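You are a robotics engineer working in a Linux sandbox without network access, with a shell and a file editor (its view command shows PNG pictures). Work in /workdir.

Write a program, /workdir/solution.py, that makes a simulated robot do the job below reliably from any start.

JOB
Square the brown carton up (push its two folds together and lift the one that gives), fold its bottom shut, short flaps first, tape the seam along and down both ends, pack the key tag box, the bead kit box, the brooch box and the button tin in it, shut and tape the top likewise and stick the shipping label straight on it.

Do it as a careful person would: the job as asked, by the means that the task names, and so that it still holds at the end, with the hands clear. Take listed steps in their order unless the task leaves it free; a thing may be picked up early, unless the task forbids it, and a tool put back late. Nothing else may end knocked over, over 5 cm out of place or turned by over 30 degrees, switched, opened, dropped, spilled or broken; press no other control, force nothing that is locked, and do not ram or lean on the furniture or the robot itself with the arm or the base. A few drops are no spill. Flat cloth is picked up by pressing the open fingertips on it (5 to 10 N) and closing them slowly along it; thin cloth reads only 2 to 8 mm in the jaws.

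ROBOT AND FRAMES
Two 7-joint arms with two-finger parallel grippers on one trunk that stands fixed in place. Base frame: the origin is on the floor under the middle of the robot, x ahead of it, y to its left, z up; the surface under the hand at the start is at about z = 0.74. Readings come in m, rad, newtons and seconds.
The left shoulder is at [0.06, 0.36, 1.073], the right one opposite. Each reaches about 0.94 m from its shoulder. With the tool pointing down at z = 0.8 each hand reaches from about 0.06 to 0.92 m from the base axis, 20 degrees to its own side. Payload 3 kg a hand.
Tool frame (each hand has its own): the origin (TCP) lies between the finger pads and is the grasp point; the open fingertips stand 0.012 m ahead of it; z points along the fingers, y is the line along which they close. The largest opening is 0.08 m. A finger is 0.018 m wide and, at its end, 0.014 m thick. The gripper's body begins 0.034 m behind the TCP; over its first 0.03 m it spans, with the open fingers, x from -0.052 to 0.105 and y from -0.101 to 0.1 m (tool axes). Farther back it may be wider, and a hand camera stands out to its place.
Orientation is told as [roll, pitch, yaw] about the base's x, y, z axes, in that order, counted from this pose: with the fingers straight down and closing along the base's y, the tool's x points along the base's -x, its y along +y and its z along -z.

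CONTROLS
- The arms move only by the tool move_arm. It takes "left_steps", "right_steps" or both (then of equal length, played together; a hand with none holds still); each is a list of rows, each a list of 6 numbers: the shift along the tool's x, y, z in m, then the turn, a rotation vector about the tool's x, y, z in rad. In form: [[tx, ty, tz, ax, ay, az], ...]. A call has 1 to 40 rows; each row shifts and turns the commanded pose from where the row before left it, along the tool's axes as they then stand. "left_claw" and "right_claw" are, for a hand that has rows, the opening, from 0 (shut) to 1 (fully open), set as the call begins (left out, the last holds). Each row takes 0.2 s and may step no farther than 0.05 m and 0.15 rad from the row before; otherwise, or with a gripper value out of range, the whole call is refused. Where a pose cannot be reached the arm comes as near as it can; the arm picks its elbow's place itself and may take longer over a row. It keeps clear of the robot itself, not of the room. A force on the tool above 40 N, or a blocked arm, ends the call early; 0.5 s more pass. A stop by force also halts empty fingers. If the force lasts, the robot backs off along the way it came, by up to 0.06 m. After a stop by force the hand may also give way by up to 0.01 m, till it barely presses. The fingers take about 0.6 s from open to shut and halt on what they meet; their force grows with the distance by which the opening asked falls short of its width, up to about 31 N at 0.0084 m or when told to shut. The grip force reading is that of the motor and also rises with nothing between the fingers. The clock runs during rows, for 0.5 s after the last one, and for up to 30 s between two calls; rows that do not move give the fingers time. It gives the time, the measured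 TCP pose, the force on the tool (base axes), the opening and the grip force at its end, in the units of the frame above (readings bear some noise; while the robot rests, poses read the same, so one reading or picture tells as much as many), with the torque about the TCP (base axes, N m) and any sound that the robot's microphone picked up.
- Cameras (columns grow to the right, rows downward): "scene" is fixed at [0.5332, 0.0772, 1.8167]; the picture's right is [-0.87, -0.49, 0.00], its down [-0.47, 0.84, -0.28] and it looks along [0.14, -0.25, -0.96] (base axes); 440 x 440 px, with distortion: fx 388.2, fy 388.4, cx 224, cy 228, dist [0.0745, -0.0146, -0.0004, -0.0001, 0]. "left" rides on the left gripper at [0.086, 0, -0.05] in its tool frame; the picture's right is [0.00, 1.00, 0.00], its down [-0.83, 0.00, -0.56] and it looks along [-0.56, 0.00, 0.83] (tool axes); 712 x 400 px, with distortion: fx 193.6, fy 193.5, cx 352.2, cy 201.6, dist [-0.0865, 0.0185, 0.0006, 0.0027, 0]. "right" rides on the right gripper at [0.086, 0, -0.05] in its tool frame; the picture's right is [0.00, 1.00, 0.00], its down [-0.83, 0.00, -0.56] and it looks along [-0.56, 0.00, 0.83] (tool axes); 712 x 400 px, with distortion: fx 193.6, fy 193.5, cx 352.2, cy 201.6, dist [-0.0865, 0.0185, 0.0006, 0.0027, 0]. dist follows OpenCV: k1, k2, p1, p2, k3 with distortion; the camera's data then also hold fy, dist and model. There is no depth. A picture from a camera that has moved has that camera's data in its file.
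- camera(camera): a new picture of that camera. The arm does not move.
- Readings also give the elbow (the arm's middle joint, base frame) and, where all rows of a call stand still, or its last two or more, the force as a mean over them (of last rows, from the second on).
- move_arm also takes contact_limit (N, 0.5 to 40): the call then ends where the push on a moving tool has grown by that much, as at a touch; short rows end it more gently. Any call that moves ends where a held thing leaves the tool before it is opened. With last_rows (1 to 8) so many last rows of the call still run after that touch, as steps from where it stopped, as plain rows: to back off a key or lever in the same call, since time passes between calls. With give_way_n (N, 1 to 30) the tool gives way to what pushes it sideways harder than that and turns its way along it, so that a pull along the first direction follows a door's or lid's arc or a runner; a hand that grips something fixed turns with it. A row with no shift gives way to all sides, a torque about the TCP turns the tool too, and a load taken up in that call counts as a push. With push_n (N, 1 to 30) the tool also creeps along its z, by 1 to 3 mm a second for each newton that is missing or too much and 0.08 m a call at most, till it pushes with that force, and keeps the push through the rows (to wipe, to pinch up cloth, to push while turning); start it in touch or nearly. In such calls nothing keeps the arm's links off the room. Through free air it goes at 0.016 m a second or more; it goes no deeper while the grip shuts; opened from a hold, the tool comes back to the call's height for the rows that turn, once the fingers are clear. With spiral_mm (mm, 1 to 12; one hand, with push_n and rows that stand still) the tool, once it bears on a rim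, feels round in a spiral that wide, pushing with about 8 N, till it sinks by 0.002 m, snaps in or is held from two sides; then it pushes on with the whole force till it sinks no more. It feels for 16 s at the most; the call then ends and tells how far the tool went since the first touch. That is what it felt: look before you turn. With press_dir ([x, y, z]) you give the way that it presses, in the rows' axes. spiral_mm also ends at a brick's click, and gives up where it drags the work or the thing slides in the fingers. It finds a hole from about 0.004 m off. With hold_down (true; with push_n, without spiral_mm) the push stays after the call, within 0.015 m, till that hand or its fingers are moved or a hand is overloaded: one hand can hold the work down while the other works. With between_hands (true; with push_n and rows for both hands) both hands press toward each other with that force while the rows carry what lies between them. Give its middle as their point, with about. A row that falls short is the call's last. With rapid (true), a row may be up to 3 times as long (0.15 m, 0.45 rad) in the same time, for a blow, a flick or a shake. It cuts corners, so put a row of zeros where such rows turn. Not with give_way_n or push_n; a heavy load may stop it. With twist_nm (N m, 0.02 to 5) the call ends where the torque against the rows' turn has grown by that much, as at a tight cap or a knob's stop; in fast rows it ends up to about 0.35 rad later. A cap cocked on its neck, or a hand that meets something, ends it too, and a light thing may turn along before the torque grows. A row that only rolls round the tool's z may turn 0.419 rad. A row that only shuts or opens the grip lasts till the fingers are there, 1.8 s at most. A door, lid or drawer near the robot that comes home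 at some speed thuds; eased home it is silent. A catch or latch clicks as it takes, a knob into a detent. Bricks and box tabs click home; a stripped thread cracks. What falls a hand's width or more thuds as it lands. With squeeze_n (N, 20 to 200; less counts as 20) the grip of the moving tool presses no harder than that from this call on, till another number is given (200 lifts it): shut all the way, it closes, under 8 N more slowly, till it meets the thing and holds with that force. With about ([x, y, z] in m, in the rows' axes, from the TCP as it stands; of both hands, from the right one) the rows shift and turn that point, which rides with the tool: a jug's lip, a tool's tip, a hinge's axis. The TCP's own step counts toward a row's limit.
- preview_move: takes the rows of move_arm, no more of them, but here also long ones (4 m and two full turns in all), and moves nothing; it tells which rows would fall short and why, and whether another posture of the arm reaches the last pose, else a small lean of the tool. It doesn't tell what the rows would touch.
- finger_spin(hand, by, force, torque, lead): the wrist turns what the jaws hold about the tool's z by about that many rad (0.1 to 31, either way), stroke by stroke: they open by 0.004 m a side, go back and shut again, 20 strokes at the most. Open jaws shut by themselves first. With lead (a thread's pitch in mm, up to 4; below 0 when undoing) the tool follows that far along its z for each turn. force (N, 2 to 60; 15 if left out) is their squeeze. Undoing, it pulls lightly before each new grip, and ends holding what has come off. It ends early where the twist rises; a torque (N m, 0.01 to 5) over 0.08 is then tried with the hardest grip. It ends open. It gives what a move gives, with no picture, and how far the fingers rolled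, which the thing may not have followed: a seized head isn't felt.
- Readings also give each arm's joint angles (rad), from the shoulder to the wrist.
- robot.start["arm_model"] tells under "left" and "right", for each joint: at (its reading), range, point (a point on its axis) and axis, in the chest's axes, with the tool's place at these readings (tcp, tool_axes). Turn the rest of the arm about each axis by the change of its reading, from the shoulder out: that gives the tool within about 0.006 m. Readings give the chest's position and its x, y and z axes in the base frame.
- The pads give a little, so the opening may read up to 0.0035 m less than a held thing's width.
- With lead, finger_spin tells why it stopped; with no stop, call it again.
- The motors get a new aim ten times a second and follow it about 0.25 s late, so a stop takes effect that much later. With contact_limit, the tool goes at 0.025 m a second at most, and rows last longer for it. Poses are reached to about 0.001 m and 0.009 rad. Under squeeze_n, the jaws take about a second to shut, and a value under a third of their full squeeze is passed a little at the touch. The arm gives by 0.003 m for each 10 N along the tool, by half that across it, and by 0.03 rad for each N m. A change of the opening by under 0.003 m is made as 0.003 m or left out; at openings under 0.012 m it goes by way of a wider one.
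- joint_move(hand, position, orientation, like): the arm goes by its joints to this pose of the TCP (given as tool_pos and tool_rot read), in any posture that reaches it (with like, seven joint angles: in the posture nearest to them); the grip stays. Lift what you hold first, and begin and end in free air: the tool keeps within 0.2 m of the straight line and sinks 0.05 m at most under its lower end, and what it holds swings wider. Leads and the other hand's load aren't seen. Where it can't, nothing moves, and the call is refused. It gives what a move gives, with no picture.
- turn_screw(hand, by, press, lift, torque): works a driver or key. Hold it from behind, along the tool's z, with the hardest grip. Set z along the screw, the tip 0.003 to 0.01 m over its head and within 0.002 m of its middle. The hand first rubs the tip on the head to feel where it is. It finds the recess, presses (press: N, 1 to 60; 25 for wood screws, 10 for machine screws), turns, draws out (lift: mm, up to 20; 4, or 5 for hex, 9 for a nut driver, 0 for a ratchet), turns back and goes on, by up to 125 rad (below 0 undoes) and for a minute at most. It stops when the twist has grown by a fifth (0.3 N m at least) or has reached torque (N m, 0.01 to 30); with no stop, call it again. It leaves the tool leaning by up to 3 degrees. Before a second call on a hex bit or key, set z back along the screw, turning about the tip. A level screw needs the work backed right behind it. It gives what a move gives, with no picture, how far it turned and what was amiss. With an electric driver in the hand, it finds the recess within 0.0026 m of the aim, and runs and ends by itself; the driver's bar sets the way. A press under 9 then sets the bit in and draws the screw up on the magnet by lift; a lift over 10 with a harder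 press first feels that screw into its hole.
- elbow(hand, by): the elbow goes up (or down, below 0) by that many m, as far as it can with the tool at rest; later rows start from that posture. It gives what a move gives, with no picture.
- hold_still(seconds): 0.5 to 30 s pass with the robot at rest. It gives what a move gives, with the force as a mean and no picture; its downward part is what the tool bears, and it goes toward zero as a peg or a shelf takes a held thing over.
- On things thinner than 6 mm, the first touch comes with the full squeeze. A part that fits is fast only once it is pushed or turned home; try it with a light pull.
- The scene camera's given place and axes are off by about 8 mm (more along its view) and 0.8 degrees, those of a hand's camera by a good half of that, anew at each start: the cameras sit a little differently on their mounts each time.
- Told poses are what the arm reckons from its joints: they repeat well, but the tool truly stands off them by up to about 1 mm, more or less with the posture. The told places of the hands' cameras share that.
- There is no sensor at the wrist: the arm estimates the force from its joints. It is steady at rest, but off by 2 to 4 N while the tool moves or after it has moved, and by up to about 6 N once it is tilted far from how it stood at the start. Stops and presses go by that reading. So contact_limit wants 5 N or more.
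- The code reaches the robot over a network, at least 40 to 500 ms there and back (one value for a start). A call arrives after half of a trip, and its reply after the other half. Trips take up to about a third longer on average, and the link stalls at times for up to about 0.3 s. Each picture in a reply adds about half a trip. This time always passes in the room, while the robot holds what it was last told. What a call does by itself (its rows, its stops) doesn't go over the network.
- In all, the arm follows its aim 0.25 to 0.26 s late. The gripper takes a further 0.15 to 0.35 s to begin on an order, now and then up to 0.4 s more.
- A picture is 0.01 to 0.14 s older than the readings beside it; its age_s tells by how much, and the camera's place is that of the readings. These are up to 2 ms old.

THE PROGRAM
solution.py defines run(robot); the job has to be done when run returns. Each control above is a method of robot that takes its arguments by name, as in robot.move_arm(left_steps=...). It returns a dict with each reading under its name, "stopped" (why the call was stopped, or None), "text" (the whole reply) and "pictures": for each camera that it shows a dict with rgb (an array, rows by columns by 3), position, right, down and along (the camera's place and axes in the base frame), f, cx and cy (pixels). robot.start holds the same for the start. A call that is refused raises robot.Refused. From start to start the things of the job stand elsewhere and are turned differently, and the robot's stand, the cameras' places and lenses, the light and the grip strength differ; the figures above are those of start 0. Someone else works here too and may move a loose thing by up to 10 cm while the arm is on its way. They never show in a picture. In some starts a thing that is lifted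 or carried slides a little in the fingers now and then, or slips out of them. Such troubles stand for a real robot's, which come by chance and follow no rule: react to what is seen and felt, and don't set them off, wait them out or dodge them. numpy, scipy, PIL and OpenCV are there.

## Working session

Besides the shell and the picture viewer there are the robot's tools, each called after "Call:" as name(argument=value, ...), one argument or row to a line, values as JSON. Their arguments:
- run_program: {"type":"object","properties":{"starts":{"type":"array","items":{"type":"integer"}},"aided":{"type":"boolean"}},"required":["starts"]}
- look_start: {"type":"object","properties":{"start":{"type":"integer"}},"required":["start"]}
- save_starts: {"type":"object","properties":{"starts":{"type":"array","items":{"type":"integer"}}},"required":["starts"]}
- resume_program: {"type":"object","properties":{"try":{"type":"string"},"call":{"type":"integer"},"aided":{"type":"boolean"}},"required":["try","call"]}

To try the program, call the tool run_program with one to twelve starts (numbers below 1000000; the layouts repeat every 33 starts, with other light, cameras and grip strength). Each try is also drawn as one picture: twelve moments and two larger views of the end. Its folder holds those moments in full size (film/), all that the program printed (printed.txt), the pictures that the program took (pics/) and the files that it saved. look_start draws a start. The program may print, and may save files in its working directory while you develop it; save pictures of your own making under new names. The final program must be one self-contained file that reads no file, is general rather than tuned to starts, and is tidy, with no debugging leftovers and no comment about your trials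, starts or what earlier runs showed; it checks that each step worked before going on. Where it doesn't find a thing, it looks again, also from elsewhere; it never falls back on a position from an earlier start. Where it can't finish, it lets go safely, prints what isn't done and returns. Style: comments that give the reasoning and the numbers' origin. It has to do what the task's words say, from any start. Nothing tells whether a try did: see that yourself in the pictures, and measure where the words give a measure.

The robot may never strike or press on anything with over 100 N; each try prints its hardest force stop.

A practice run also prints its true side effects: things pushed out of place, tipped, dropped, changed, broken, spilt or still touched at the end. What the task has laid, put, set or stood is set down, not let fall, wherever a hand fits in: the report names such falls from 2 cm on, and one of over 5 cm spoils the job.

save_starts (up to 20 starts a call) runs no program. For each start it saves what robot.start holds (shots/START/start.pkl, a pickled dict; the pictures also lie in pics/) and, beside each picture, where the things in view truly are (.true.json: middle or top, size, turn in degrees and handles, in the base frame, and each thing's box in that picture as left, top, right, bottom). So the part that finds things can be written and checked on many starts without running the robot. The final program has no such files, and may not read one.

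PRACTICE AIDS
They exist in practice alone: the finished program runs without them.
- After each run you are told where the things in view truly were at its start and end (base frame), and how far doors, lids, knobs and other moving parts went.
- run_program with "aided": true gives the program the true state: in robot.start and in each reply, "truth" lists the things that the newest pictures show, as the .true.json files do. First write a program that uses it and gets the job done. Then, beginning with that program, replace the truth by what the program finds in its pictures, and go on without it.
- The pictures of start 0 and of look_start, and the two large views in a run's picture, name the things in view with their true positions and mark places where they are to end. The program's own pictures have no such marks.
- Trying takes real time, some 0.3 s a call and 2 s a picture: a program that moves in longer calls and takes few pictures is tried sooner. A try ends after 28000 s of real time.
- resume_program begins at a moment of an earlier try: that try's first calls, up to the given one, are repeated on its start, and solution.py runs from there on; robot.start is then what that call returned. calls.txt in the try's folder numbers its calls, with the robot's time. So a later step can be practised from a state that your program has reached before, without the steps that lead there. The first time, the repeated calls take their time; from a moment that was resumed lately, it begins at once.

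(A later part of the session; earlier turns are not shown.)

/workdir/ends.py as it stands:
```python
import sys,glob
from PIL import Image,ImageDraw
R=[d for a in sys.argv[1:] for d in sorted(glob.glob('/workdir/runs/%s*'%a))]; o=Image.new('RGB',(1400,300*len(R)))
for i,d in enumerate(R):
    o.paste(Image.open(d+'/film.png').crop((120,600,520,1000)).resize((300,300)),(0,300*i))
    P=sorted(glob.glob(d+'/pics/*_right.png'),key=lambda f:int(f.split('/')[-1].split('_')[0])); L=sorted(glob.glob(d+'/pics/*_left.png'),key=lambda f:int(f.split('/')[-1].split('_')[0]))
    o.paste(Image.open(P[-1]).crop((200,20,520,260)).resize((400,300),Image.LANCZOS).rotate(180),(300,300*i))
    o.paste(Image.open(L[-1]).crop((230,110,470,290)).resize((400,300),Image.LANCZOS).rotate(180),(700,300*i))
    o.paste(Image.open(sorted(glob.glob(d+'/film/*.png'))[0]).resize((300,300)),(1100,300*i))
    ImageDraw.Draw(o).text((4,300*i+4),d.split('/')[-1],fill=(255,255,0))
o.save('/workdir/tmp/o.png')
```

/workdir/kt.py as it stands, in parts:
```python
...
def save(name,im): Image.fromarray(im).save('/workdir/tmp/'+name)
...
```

Call:
run_program(
  starts=[109,110,111,112,113],
)

```text
start 109: the program ran to its end; ended at 2360 s after 985 calls; force stops 0; side effects: none; picture: runs/140_start109/film.png
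truly, at the start (base frame, m): brown carton middle [0.594, -0.226, 0.742], turned -67.0 degrees; key tag box middle [0.576, -0.011, 0.754], turned 161.0 degrees; brown carton inside top [0.553, -0.244, 0.818], turned -67.0 degrees; bead kit box middle [0.53, 0.211, 0.757], turned -56.0 degrees; brooch box middle [0.671, 0.087, 0.756], turned -18.0 degrees; button tin middle [0.679, -0.012, 0.754], turned -99.0 degrees; shipping label middle [0.814, 0.008, 0.815], turned -76.0 degrees; brown carton back bottom flap middle [0.57, -0.399, 0.751], turned to 0.0 degrees (shut 90.0, open 0.0); brown carton front bottom flap middle [0.512, -0.261, 0.742], turned to 0.0 degrees (shut 90.0, open 0.0); brown carton left bottom flap middle [0.502, -0.227, 0.748], turned to 0.0 degrees (shut 90.0, open 0.0); brown carton back wall middle [0.652, -0.365, 0.751], turned to 178.0 degrees (shut 90.0, open 0.0); brown carton left wall middle [0.581, -0.194, 0.748], turned to 2.0 degrees (shut 90.0, open 0.0); brown carton back top flap middle [0.734, -0.331, 0.751], turned to 0.0 degrees (shut 90.0, open 0.0); brown carton front top flap middle [0.676, -0.192, 0.742], turned to 0.0 degrees (shut 90.0, open 0.0); brown carton left top flap middle [0.659, -0.161, 0.748], turned to 0.0 degrees (shut 90.0, open 0.0); label feeder middle [0.839, 0.014, 0.777], turned -76.0 degrees
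truly, at the end (base frame, m): brown carton middle [0.609, -0.098, 0.792], turned -39.0 degrees; shipping label middle [0.536, -0.181, 0.845], turned -129.0 degrees
truly, parts that move: brown carton back bottom flap turns from 90 (shut) to 0 (open) degrees: 0 at the start, -0.9 to 90.3 on the way, 90 at the end; brown carton front bottom flap turns from 90 (shut) to 0 (open) degrees: 0 at the start, 0 to 90.3 on the way, 90 at the end; brown carton left bottom flap turns from 90 (shut) to 0 (open) degrees: 0 at the start, 0 to 149 on the way, 89.7 at the end; brown carton back wall turns from 90 (shut) to 0 (open) degrees: 178 at the start, 45 to 178 on the way, 90.2 at the end; brown carton left wall turns from 90 (shut) to 0 (open) degrees: 2 at the start, 2 to 135 on the way, 89.8 at the end; brown carton back top flap turns from 90 (shut) to 0 (open) degrees: 0 at the start, -0.6 to 90.3 on the way, 90.2 at the end; brown carton front top flap turns from 90 (shut) to 0 (open) degrees: 0 at the start, -128.3 to 90.3 on the way, 90.2 at the end; brown carton left top flap turns from 90 (shut) to 0 (open) degrees: 0 at the start, 0 to 147.1 on the way, 89.9 at the end
Trouble in taping the bottom: what was held has left the hand
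Trouble in taping the bottom: what was held has left the hand
Trouble in taping the top: what was held has left the hand
The carton is packed, taped and labelled.

start 110: the program ran to its end; ended at 1693 s after 765 calls; force stops 0; side effects: none; picture: runs/140_start110/film.png
truly, at the start (base frame, m): brown carton middle [0.632, -0.051, 0.742], turned -92.0 degrees; key tag box middle [0.444, 0.015, 0.754], turned 122.0 degrees; brown carton inside top [0.588, -0.05, 0.818], turned -92.0 degrees; bead kit box middle [0.55, 0.157, 0.757], turned -25.0 degrees; brooch box middle [0.577, 0.27, 0.756], turned -11.0 degrees; button tin middle [0.428, 0.228, 0.754], turned -70.0 degrees; shipping label middle [0.7, 0.172, 0.815], turned -106.0 degrees; brown carton back bottom flap middle [0.539, -0.198, 0.751], turned to 0.0 degrees (shut 90.0, open 0.0); brown carton front bottom flap middle [0.544, -0.048, 0.742], turned to 0.0 degrees (shut 90.0, open 0.0); brown carton left bottom flap middle [0.549, -0.013, 0.748], turned to 0.0 degrees (shut 90.0, open 0.0); brown carton back wall middle [0.627, -0.201, 0.751], turned to 178.0 degrees (shut 90.0, open 0.0); brown carton left wall middle [0.634, -0.016, 0.748], turned to 2.0 degrees (shut 90.0, open 0.0); brown carton back top flap middle [0.716, -0.204, 0.751], turned to 0.0 degrees (shut 90.0, open 0.0); brown carton front top flap middle [0.721, -0.054, 0.742], turned to 0.0 degrees (shut 90.0, open 0.0); brown carton left top flap middle [0.719, -0.019, 0.748], turned to 0.0 degrees (shut 90.0, open 0.0); label feeder middle [0.725, 0.165, 0.777], turned -106.0 degrees
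truly, at the end (base frame, m): brown carton middle [0.628, -0.078, 0.792], turned -39.0 degrees; shipping label middle [0.554, -0.161, 0.845], turned -129.0 degrees
truly, parts that move: brown carton back bottom flap turns from 90 (shut) to 0 (open) degrees: 0 at the start, -1 to 90.3 on the way, 90 at the end; brown carton front bottom flap turns from 90 (shut) to 0 (open) degrees: 0 at the start, 0 to 90.3 on the way, 90 at the end; brown carton left bottom flap turns from 90 (shut) to 0 (open) degrees: 0 at the start, 0 to 149 on the way, 89.7 at the end; brown carton back wall turns from 90 (shut) to 0 (open) degrees: 178 at the start, 45 to 178 on the way, 90.8 at the end; brown carton left wall turns from 90 (shut) to 0 (open) degrees: 2 at the start, 2 to 135 on the way, 89.2 at the end; brown carton back top flap turns from 90 (shut) to 0 (open) degrees: 0 at the start, -0.5 to 90.3 on the way, 90.2 at the end; brown carton front top flap turns from 90 (shut) to 0 (open) degrees: 0 at the start, -125.8 to 90.3 on the way, 90.2 at the end; brown carton left top flap turns from 90 (shut) to 0 (open) degrees: 0 at the start, 0 to 146.6 on the way, 89.9 at the end
The carton is packed, taped and labelled.

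start 111: the program ran to its end; ended at 1656 s after 739 calls; force stops 0; side effects: none; picture: runs/140_start111/film.png
truly, at the start (base frame, m): brown carton middle [0.653, -0.021, 0.742], turned -71.0 degrees; key tag box middle [0.553, 0.148, 0.754], turned -172.0 degrees; brown carton inside top [0.611, -0.036, 0.818], turned -71.0 degrees; bead kit box middle [0.56, 0.263, 0.757], turned 106.0 degrees; brooch box middle [0.636, 0.378, 0.756], turned -22.0 degrees; button tin middle [0.652, 0.15, 0.754], turned 110.0 degrees; shipping label middle [0.849, 0.174, 0.815], turned -122.0 degrees; brown carton front bottom flap middle [0.569, -0.05, 0.742], turned to 0.0 degrees (shut 90.0, open 0.0); brown carton back bottom flap middle [0.618, -0.192, 0.751], turned to 0.0 degrees (shut 90.0, open 0.0); brown carton left bottom flap middle [0.561, -0.016, 0.748], turned to 0.0 degrees (shut 90.0, open 0.0); brown carton back wall middle [0.702, -0.162, 0.751], turned to 178.0 degrees (shut 90.0, open 0.0); brown carton left wall middle [0.641, 0.012, 0.748], turned to 2.0 degrees (shut 90.0, open 0.0); brown carton front top flap middle [0.737, 0.009, 0.742], turned to 0.0 degrees (shut 90.0, open 0.0); brown carton left top flap middle [0.721, 0.04, 0.748], turned to 0.0 degrees (shut 90.0, open 0.0); brown carton back top flap middle [0.786, -0.133, 0.751], turned to 0.0 degrees (shut 90.0, open 0.0); red tape gun middle [0.782, -0.42, 0.769], turned -2.0 degrees
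truly, at the end (base frame, m): brown carton middle [0.626, -0.076, 0.792], turned -39.0 degrees; shipping label middle [0.563, -0.167, 0.845], turned -129.0 degrees
truly, parts that move: brown carton front bottom flap turns from 90 (shut) to 0 (open) degrees: 0 at the start, 0 to 90.3 on the way, 90 at the end; brown carton back bottom flap turns from 90 (shut) to 0 (open) degrees: 0 at the start, -1.1 to 90.3 on the way, 90 at the end; brown carton left bottom flap turns from 90 (shut) to 0 (open) degrees: 0 at the start, 0 to 150 on the way, 89.7 at the end; brown carton back wall turns from 90 (shut) to 0 (open) degrees: 178 at the start, 45 to 178 on the way, 90.3 at the end; brown carton left wall turns from 90 (shut) to 0 (open) degrees: 2 at the start, 2 to 135 on the way, 89.7 at the end; brown carton front top flap turns from 90 (shut) to 0 (open) degrees: 0 at the start, -125.7 to 90.3 on the way, 90.2 at the end; brown carton left top flap turns from 90 (shut) to 0 (open) degrees: 0 at the start, -0.6 to 148.3 on the way, 89.9 at the end; brown carton back top flap turns from 90 (shut) to 0 (open) degrees: 0 at the start, -0.9 to 90.3 on the way, 90.3 at the end
Trouble in packing: the brooch box is not in the hand
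The carton is packed, taped and labelled.

start 112: the program ran to its end; ended at 1731 s after 791 calls; force stops 0; side effects: none; picture: runs/140_start112/film.png
truly, at the start (base frame, m): brown carton middle [0.625, -0.175, 0.742], turned -90.0 degrees; key tag box middle [0.713, 0.14, 0.754], turned -6.0 degrees; brown carton inside top [0.58, -0.175, 0.818], turned -90.0 degrees; bead kit box middle [0.518, -0.006, 0.757], turned 67.0 degrees; brooch box middle [0.457, 0.146, 0.756], turned 78.0 degrees; button tin middle [0.597, 0.182, 0.754], turned 148.0 degrees; shipping label middle [0.76, 0.04, 0.815], turned -90.0 degrees; brown carton back bottom flap middle [0.536, -0.325, 0.751], turned to 0.0 degrees (shut 90.0, open 0.0); brown carton front bottom flap middle [0.536, -0.175, 0.742], turned to 0.0 degrees (shut 90.0, open 0.0); brown carton back wall middle [0.625, -0.325, 0.751], turned to 178.0 degrees (shut 90.0, open 0.0); brown carton left bottom flap middle [0.54, -0.14, 0.748], turned to 0.0 degrees (shut 90.0, open 0.0); brown carton left wall middle [0.625, -0.14, 0.748], turned to 2.0 degrees (shut 90.0, open 0.0); brown carton back top flap middle [0.714, -0.325, 0.751], turned to 0.0 degrees (shut 90.0, open 0.0); brown carton front top flap middle [0.714, -0.175, 0.742], turned to 0.0 degrees (shut 90.0, open 0.0); brown carton left top flap middle [0.71, -0.14, 0.748], turned to 0.0 degrees (shut 90.0, open 0.0); red tape gun middle [0.639, -0.556, 0.769], turned 10.0 degrees
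truly, at the end (base frame, m): brown carton middle [0.626, -0.096, 0.792], turned -39.0 degrees; shipping label middle [0.559, -0.185, 0.845], turned -129.0 degrees
truly, parts that move: brown carton back bottom flap turns from 90 (shut) to 0 (open) degrees: 0 at the start, -0.6 to 90.3 on the way, 90 at the end; brown carton front bottom flap turns from 90 (shut) to 0 (open) degrees: 0 at the start, -0.2 to 90.3 on the way, 90 at the end; brown carton back wall turns from 90 (shut) to 0 (open) degrees: 178 at the start, 45 to 178 on the way, 90.4 at the end; brown carton left bottom flap turns from 90 (shut) to 0 (open) degrees: 0 at the start, 0 to 150.3 on the way, 89.7 at the end; brown carton left wall turns from 90 (shut) to 0 (open) degrees: 2 at the start, 2 to 135 on the way, 89.6 at the end; brown carton back top flap turns from 90 (shut) to 0 (open) degrees: 0 at the start, -1 to 90.3 on the way, 90.3 at the end; brown carton front top flap turns from 90 (shut) to 0 (open) degrees: 0 at the start, -125.7 to 90.3 on the way, 90.2 at the end; brown carton left top flap turns from 90 (shut) to 0 (open) degrees: 0 at the start, 0 to 148.6 on the way, 90 at the end
Trouble in packing: the key tag box cannot be grasped where it lies
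The carton is packed, taped and labelled.

start 113: the program ran to its end; ended at 1747 s after 756 calls; force stops 0; side effects: none; picture: runs/140_start113/film.png
truly, at the start (base frame, m): brown carton middle [0.646, -0.165, 0.742], turned -107.0 degrees; key tag box middle [0.534, 0.022, 0.754], turned 6.0 degrees; brown carton inside top [0.603, -0.152, 0.818], turned -107.0 degrees; bead kit box middle [0.543, 0.127, 0.757], turned -76.0 degrees; brooch box middle [0.668, 0.098, 0.756], turned 91.0 degrees; button tin middle [0.66, 0.017, 0.754], turned -1.0 degrees; shipping label middle [0.775, 0.07, 0.815], turned -53.0 degrees; brown carton back bottom flap middle [0.517, -0.282, 0.751], turned to 0.0 degrees (shut 90.0, open 0.0); brown carton back wall middle [0.602, -0.308, 0.751], turned to 178.0 degrees (shut 90.0, open 0.0); brown carton right bottom flap middle [0.511, -0.317, 0.744], turned to -0.0 degrees (shut 90.0, open 0.0); brown carton back top flap middle [0.687, -0.334, 0.751], turned to 0.0 degrees (shut 90.0, open 0.0); brown carton front bottom flap middle [0.561, -0.139, 0.742], turned to 0.0 degrees (shut 90.0, open 0.0); brown carton left bottom flap middle [0.575, -0.106, 0.748], turned to 0.0 degrees (shut 90.0, open 0.0); brown carton left wall middle [0.656, -0.131, 0.748], turned to 2.0 degrees (shut 90.0, open 0.0); brown carton front top flap middle [0.731, -0.191, 0.742], turned to 0.0 degrees (shut 90.0, open 0.0); brown carton left top flap middle [0.738, -0.156, 0.748], turned to 0.0 degrees (shut 90.0, open 0.0)
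truly, at the end (base frame, m): brown carton middle [0.609, -0.096, 0.792], turned -40.0 degrees; shipping label middle [0.542, -0.184, 0.845], turned -129.0 degrees
truly, parts that move: brown carton back bottom flap turns from 90 (shut) to 0 (open) degrees: 0 at the start, -1 to 90.3 on the way, 90 at the end; brown carton back wall turns from 90 (shut) to 0 (open) degrees: 178 at the start, 45 to 178 on the way, 91.2 at the end; brown carton right bottom flap turns from 90 (shut) to 0 (open) degrees: -0 at the start, -0 to 152.7 on the way, 89.7 at the end; brown carton back top flap turns from 90 (shut) to 0 (open) degrees: 0 at the start, -1.1 to 90.3 on the way, 90.3 at the end; brown carton front bottom flap turns from 90 (shut) to 0 (open) degrees: 0 at the start, 0 to 90.3 on the way, 90 at the end; brown carton left bottom flap turns from 90 (shut) to 0 (open) degrees: 0 at the start, 0 to 151.1 on the way, 89.7 at the end; brown carton left wall turns from 90 (shut) to 0 (open) degrees: 2 at the start, 2 to 135 on the way, 88.8 at the end; brown carton front top flap turns from 90 (shut) to 0 (open) degrees: 0 at the start, -126.1 to 90.3 on the way, 90.2 at the end
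The carton is packed, taped and labelled.
```

```bash
cd /workdir; cat src/*.py | cmp - solution.py && echo clean; python3 ends.py 140_; ls tmp/o.png
```

```text
clean
tmp/o.png
```

View /workdir/tmp/o.png

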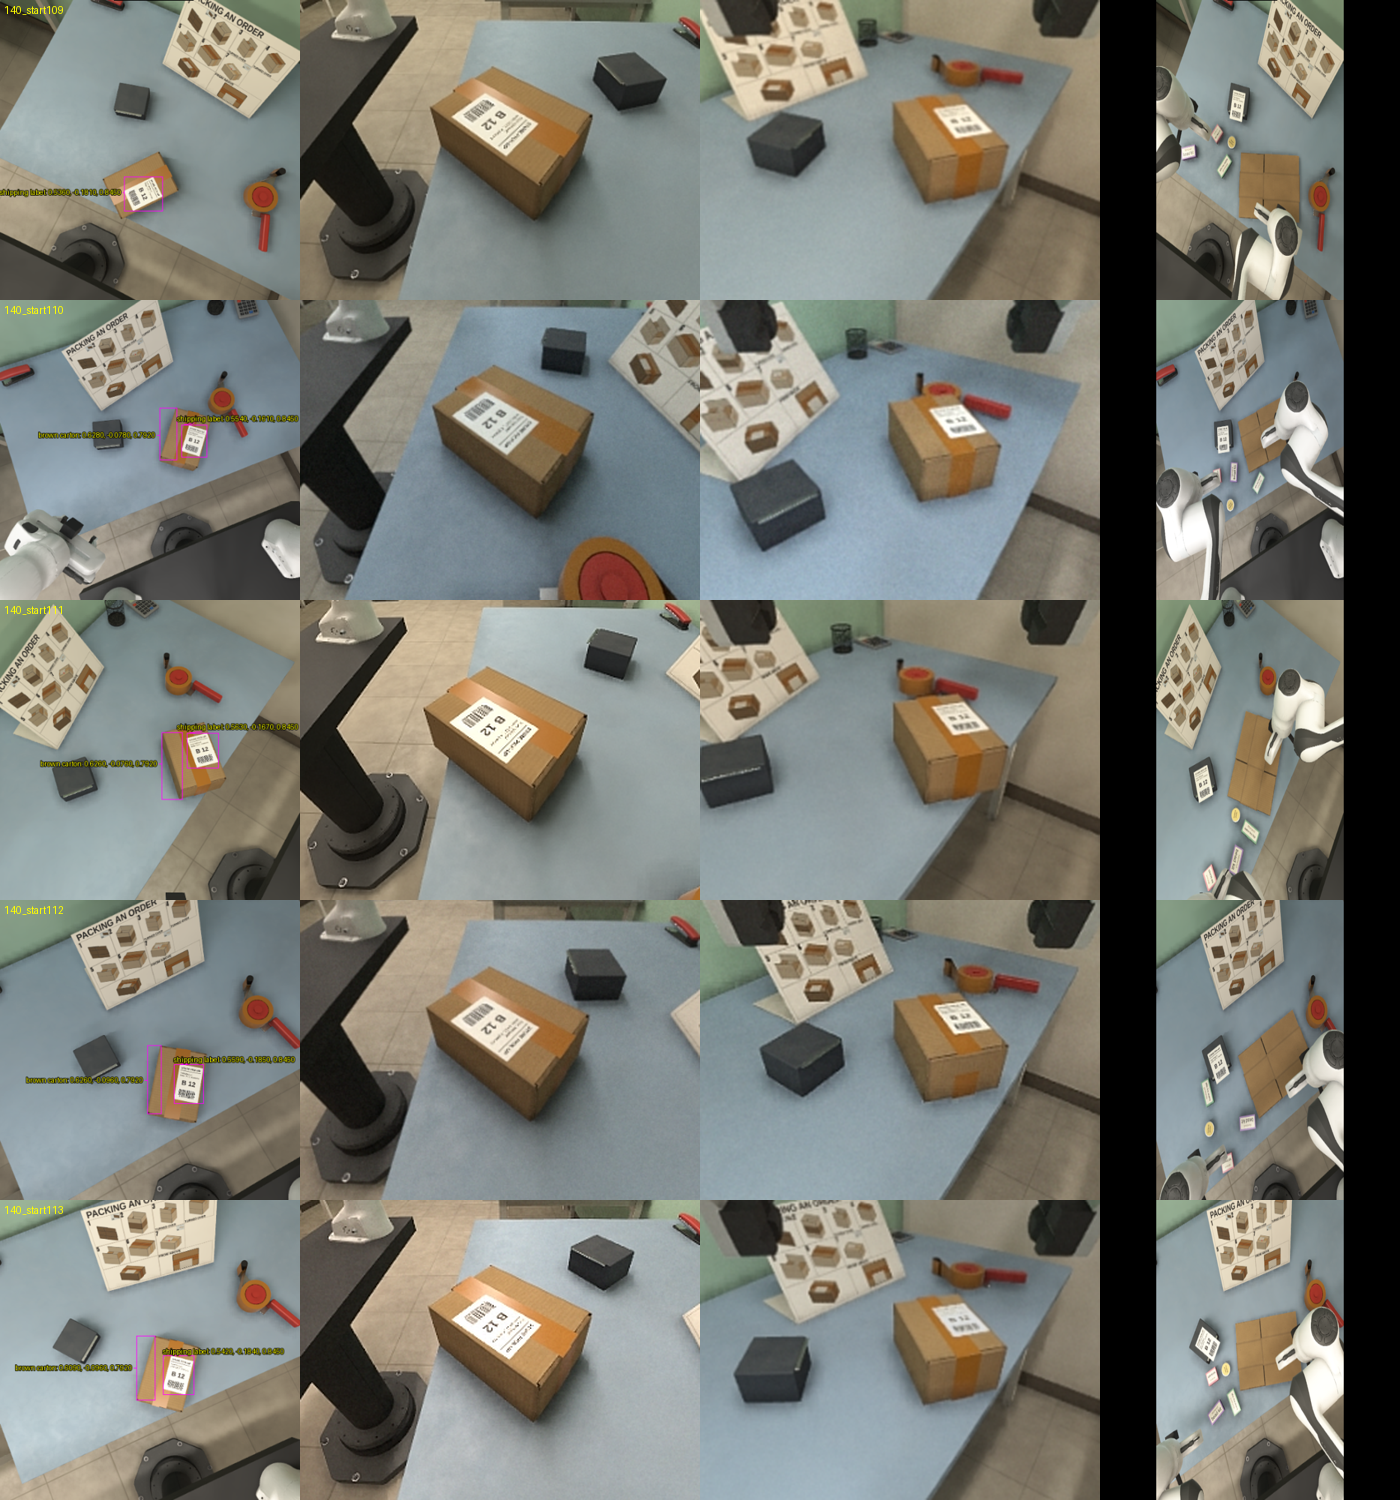

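```bash
cd /workdir; cat ends.py; ls -d */140_* 140_* 2>/dev/null; d=$(ls -d */140_start112 2>/dev/null | head -1); echo $d; ls $d; ls $d/pics | grep png | tail -30; cat $d/printed.txt | tail -40
```

```text
import sys,glob
from PIL import Image,ImageDraw
R=[d for a in sys.argv[1:] for d in sorted(glob.glob('/workdir/runs/%s*'%a))]; o=Image.new('RGB',(1400,300*len(R)))
for i,d in enumerate(R):
    o.paste(Image.open(d+'/film.png').crop((120,600,520,1000)).resize((300,300)),(0,300*i))
    P=sorted(glob.glob(d+'/pics/*_right.png'),key=lambda f:int(f.split('/')[-1].split('_')[0])); L=sorted(glob.glob(d+'/pics/*_left.png'),key=lambda f:int(f.split('/')[-1].split('_')[0]))
    o.paste(Image.open(P[-1]).crop((200,20,520,260)).resize((400,300),Image.LANCZOS).rotate(180),(300,300*i))
    o.paste(Image.open(L[-1]).crop((230,110,470,290)).resize((400,300),Image.LANCZOS).rotate(180),(700,300*i))
    o.paste(Image.open(sorted(glob.glob(d+'/film/*.png'))[0]).resize((300,300)),(1100,300*i))
    ImageDraw.Draw(o).text((4,300*i+4),d.split('/')[-1],fill=(255,255,0))
o.save('/workdir/tmp/o.png')
runs/140_start109
runs/140_start110
runs/140_start111
runs/140_start112
runs/140_start113
runs/140_start112
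calls.txt
film
film.png
pics
printed.txt
solution.py
619_right.png
620_left.png
628_right.png
629_left.png
639_right.png
640_left.png
649_right.png
650_left.png
658_right.png
659_left.png
672_left.png
673_right.png
683_right.png
715_right.png
716_left.png
730_left.png
731_right.png
745_left.png
746_right.png
760_left.png
761_right.png
770_right.png
802_right.png
803_left.png
816_left.png
817_right.png
822_left.png
828_left.png
851_right.png
852_left.png
Trouble in packing: the key tag box cannot be grasped where it lies
The carton is packed, taped and labelled.
```

```bash
cd /workdir; python3 - <<'E'
from PIL import Image
d='runs/140_start112/pics/'
names=['716_left','730_left','745_left','760_left','803_left','816_left','852_left','761_right','802_right','817_right','851_right','770_right']
o=Image.new('RGB',(3*640,4*440))
for i,n in enumerate(names):
    im=Image.open(d+n+'.png').rotate(180).crop((196,60,516,280)).resize((640,440),Image.LANCZOS)
    o.paste(im,((i%3)*640,(i//3)*440))
o.save('tmp/o.png')
E
```

```text
(no output)
```

View /workdir/tmp/o.png

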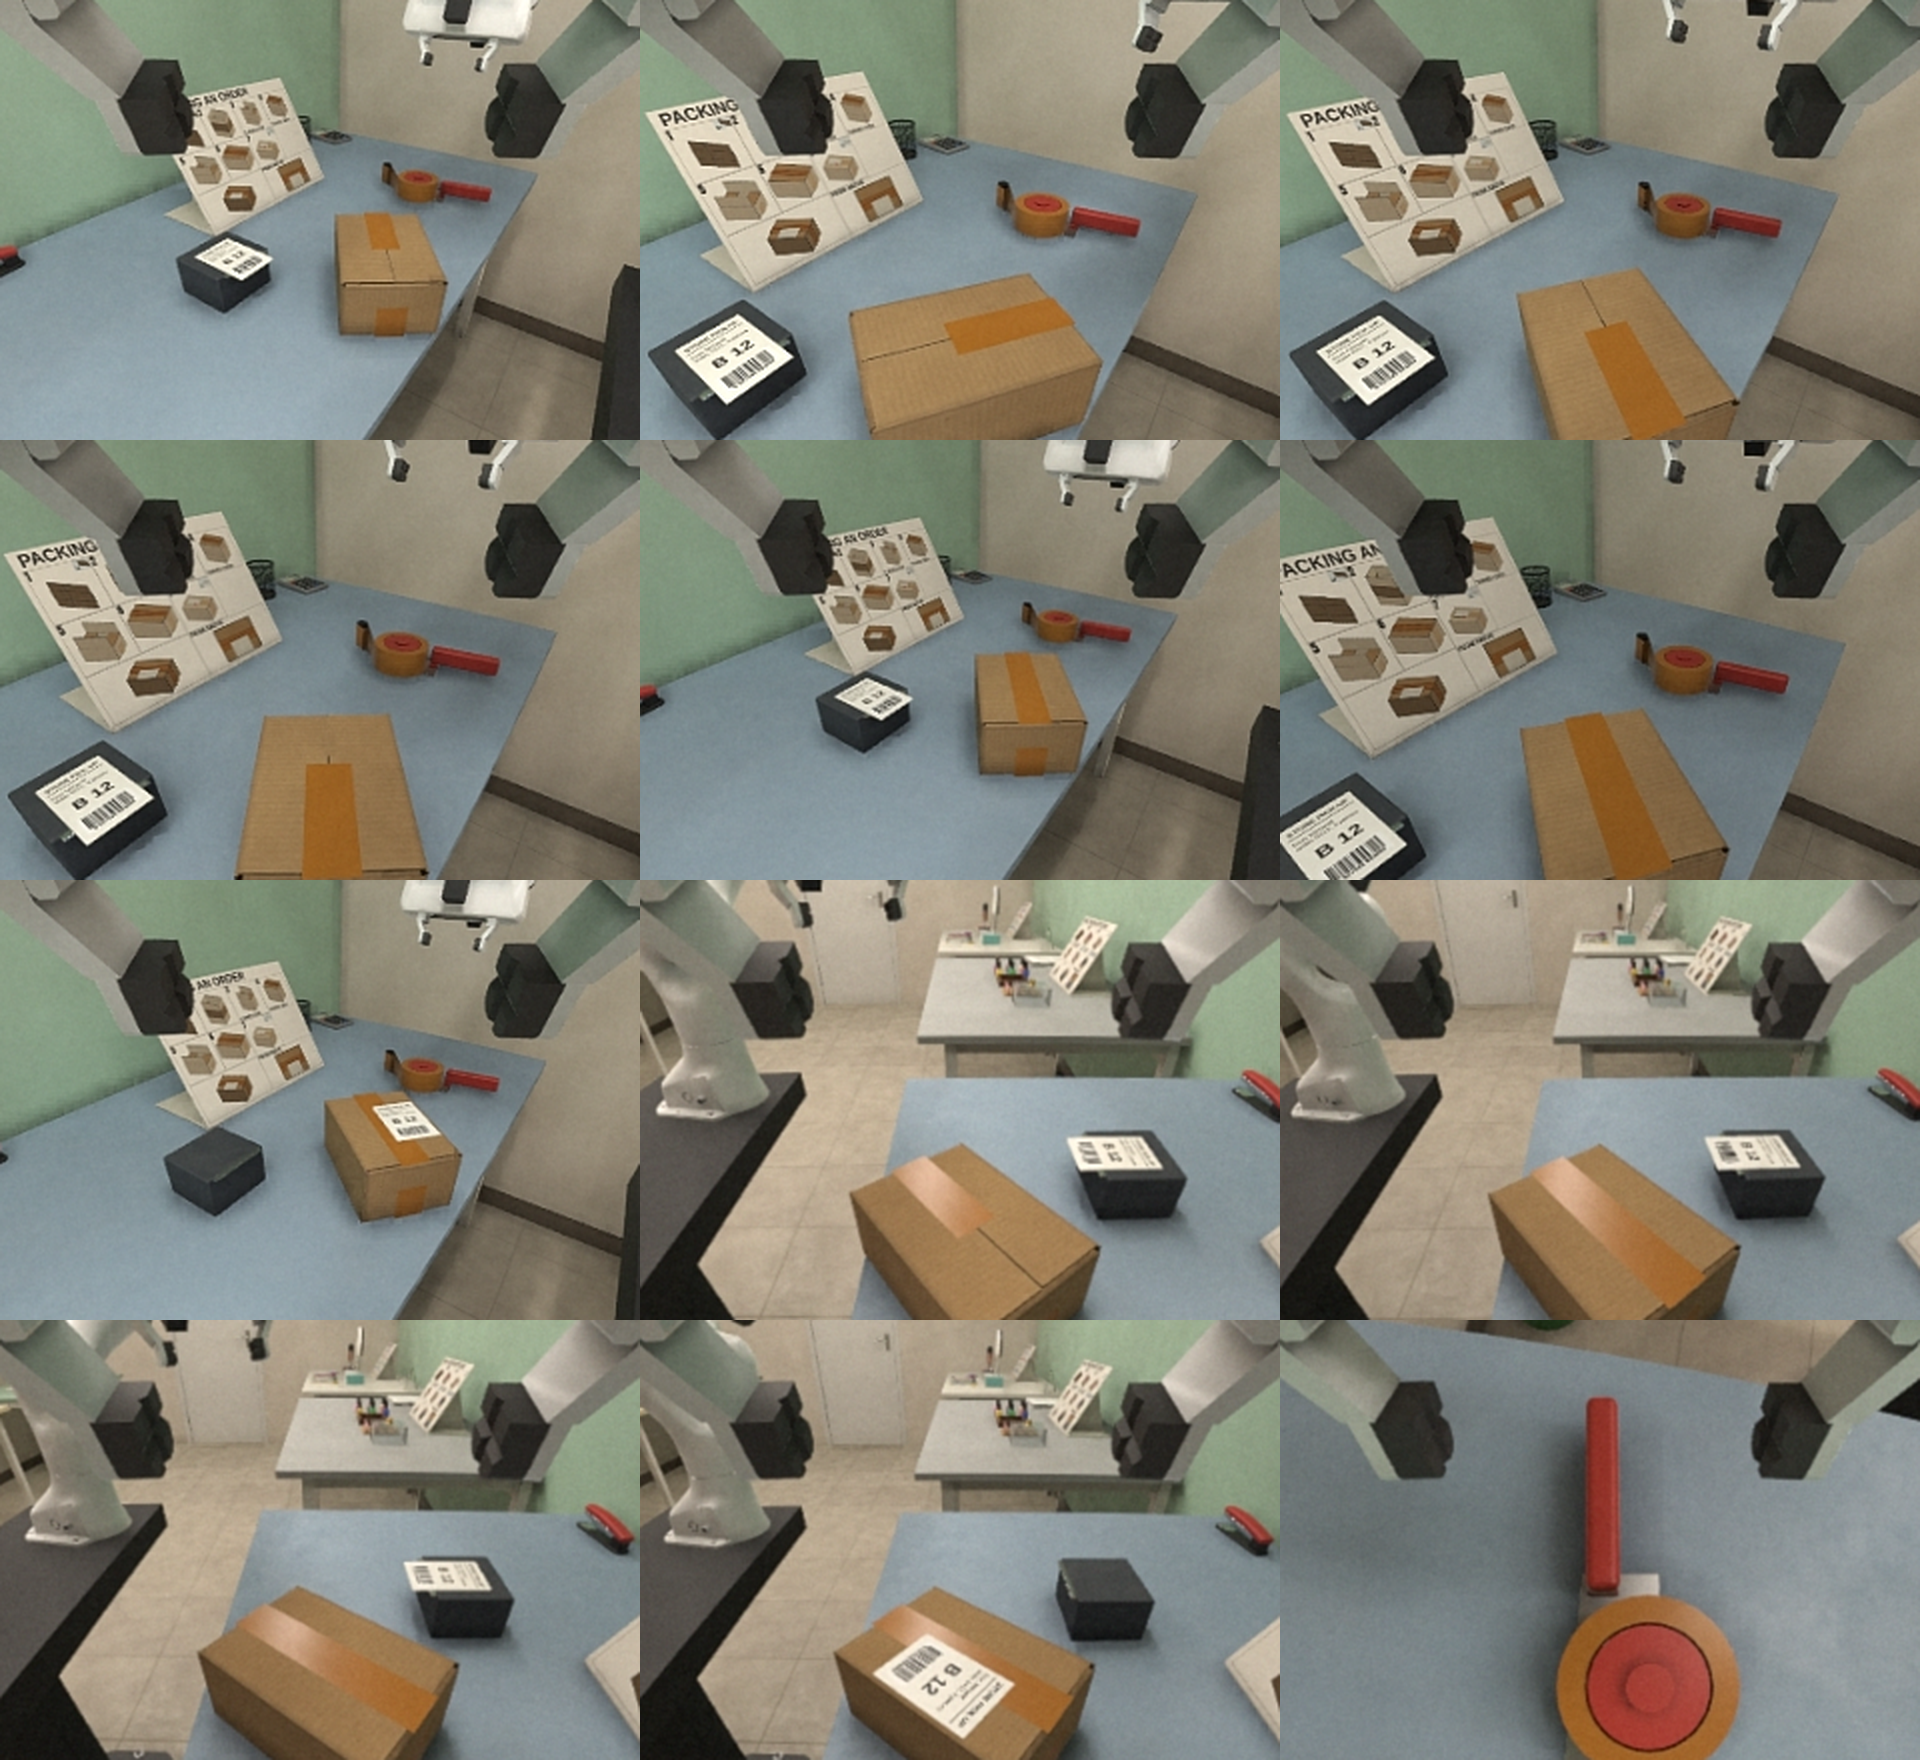

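```bash
cd /workdir; grep -n "^def \|^class \|    def " src/e_job.py; grep -n -i "tape" src/d_eyes.py | head -40
```

```text
12:class Job:
15:    def __init__(self, robot):
28:    def steps(self):
35:    def attempt(self, name, step):
50:    def let_go(self):
70:    def picture(self, hand):
75:    def look(self, poses):
81:    def retire(self, hand):
88:    def seek(self, name, find, hands, near, round_by=0.):
96:    def locate(self, name, find, hand, places, away):
108:    def approach(self, name, find, place, plan, avoid=()):
121:    def feel(self, hand, direction, force, give, reach, sound=None):
137:    def rake(self, hand, path, avoid=()):
144:    def expect(self, flaps, angle):
149:    def see_box(self, views):
150:        def on_its_side(floor, skew):
168:    def measure_box(self, hands=HANDS):
171:        def find(views):
176:    def see_flat(self, views):
179:    def survey(self):
206:    def fixtures(self):
212:    def bulk(self):
216:    def others(self, *names):
222:    def make_room(self):
225:        def drawback(site):
251:    def flat_way(self, flat):
253:        def drawback(way):
261:    def drag(self):
263:        def plan(flat):
286:    def grasps(self, name, choices=None, shift=0):
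304:    def best_grasp(self, name, choices, onward):
313:    def pick(self, name, choices, onward):
317:        def find(views):
325:        def plan(place):
344:    def take_hold(self, name):
349:    def free_place(self, name, *following):
356:        def lack(place, things):
367:        def drawback(first):
374:    def put_aside(self, name, *following):
380:        def goal(grasp):
396:    def draw_out(self, name):
403:        def drawback(way):
411:        def room(path):
424:    def settle(self):
443:    def nudge(self, name, good):
449:        def choice(way, yaw):
471:    def set_down(self, path, hand='left'):
477:    def square_up(self):
481:        def plan(flat):
488:        def lifted(press):
492:        def opened(angle, rise=0.):
495:        def right_alone(angles, press, down):
521:    def roll(self, box, goal, along):
529:        def go(part, **options):
538:    def stand_up(self):
545:    def turn_over(self):
558:    def fold(self):
575:    def stroke(self, flap, seen):
598:    def crease(self, flap):
600:        def on_face(angles):
616:    def spin(self, by):
629:            def both(frames, beyond, height=0.):
649:    def tape(self):
672:    def ways_to_tape(self, gun):
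679:    def take_gun(self):
683:        def plan(gun):
695:    def grip_gun(self, tool, state):
704:    def run_tape(self):
723:    def put_gun(self):
739:    def fetch_gun(self):
769:    def way_home(self, gun, spare):
773:        def room(tools):
776:        def drawback(choice):
782:        def descent(grip):
800:    def bend_near_flap(self, there, back, opening):
816:    def pack(self):
841:    def look_into_box(self):
852:    def put_in(self, name, offset, lean, y, beneath, gap):
855:        def way_in(grasp):
883:    def clear_feeder(self):
887:        def drawback(site):
897:    def stick_label(self):
909:    def lay_label(self):
912:        def plan(label):
943:def run(robot):
52:    """Handle, roll, the bright plate under them, and the roller with the tape that runs to it."""
415:def taped(views, box, end):
416:    """Whether tape lies on both sides of that half of the seam. It is redder than the card by 0.2, except where a
437:    """The label on the box. Paper and print are bluer than card and tape."""
```

```bash
cd /workdir; python3 - <<'E'
from PIL import Image
d='runs/140_start112/pics/'
o=Image.new('RGB',(1800,1200))
def put(n,box,i):
    im=Image.open(d+n+'.png').rotate(180).crop(box).resize((600,600),Image.LANCZOS); o.paste(im,((i%3)*600,(i//3)*600))
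put('803_left',(345,150,435,240),0)
put('852_left',(345,150,435,240),1)
put('716_left',(345,150,435,240),2)
put('802_right',(280,180,430,330),3)
put('851_right',(280,180,430,330),4)
put('715_right',(280,180,430,330),5)
o.save('tmp/o.png')
E
sed -n 660,720p runs/140_start112/calls.txt | cut -c1-200
```

```text
660 1454.5 s move_arm
661 1455.7 s move_arm
662 1458.9 s move_arm
663 1460.0 s move_arm
664 1461.6 s move_arm
665 1464.0 s move_arm
666 1465.8 s move_arm
667 1469.6 s joint_move
668 1470.8 s move_arm
669 1470.8 s camera
670 1471.0 s camera
671 1472.6 s move_arm
672 1476.1 s move_arm
673 1477.8 s move_arm
674 1479.6 s move_arm
675 1480.8 s move_arm
676 1484.6 s move_arm
677 1485.5 s move_arm
678 1487.1 s move_arm
679 1488.7 s move_arm
680 1491.1 s joint_move
681 1494.9 s move_arm
682 1496.2 s move_arm
683 1496.3 s camera
684 1496.4 s camera
685 1497.5 s move_arm
686 1501.8 s joint_move
687 1504.4 s move_arm
688 1506.4 s move_arm
689 1508.2 s move_arm
690 1509.5 s move_arm
691 1511.2 s move_arm
692 1512.1 s move_arm
693 1513.7 s move_arm
694 1516.7 s move_arm
695 1518.5 s move_arm
696 1519.9 s joint_move
697 1521.3 s move_arm
698 1521.4 s camera
699 1521.5 s camera
700 1522.5 s move_arm
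701 1526.1 s joint_move
702 1532.2 s move_arm
703 1533.7 s move_arm
704 1536.3 s move_arm
705 1538.2 s move_arm
706 1546.6 s joint_move
707 1548.2 s move_arm
708 1548.3 s camera
709 1550.0 s move_arm
710 1551.6 s move_arm
711 1553.2 s move_arm
712 1554.6 s move_arm
713 1562.7 s move_arm
714 1565.4 s move_arm
715 1566.4 s move_arm
716 1567.6 s move_arm
717 1568.7 s move_arm
718 1569.9 s move_arm
719 1572.5 s move_arm
720 1576.7 s move_arm
```

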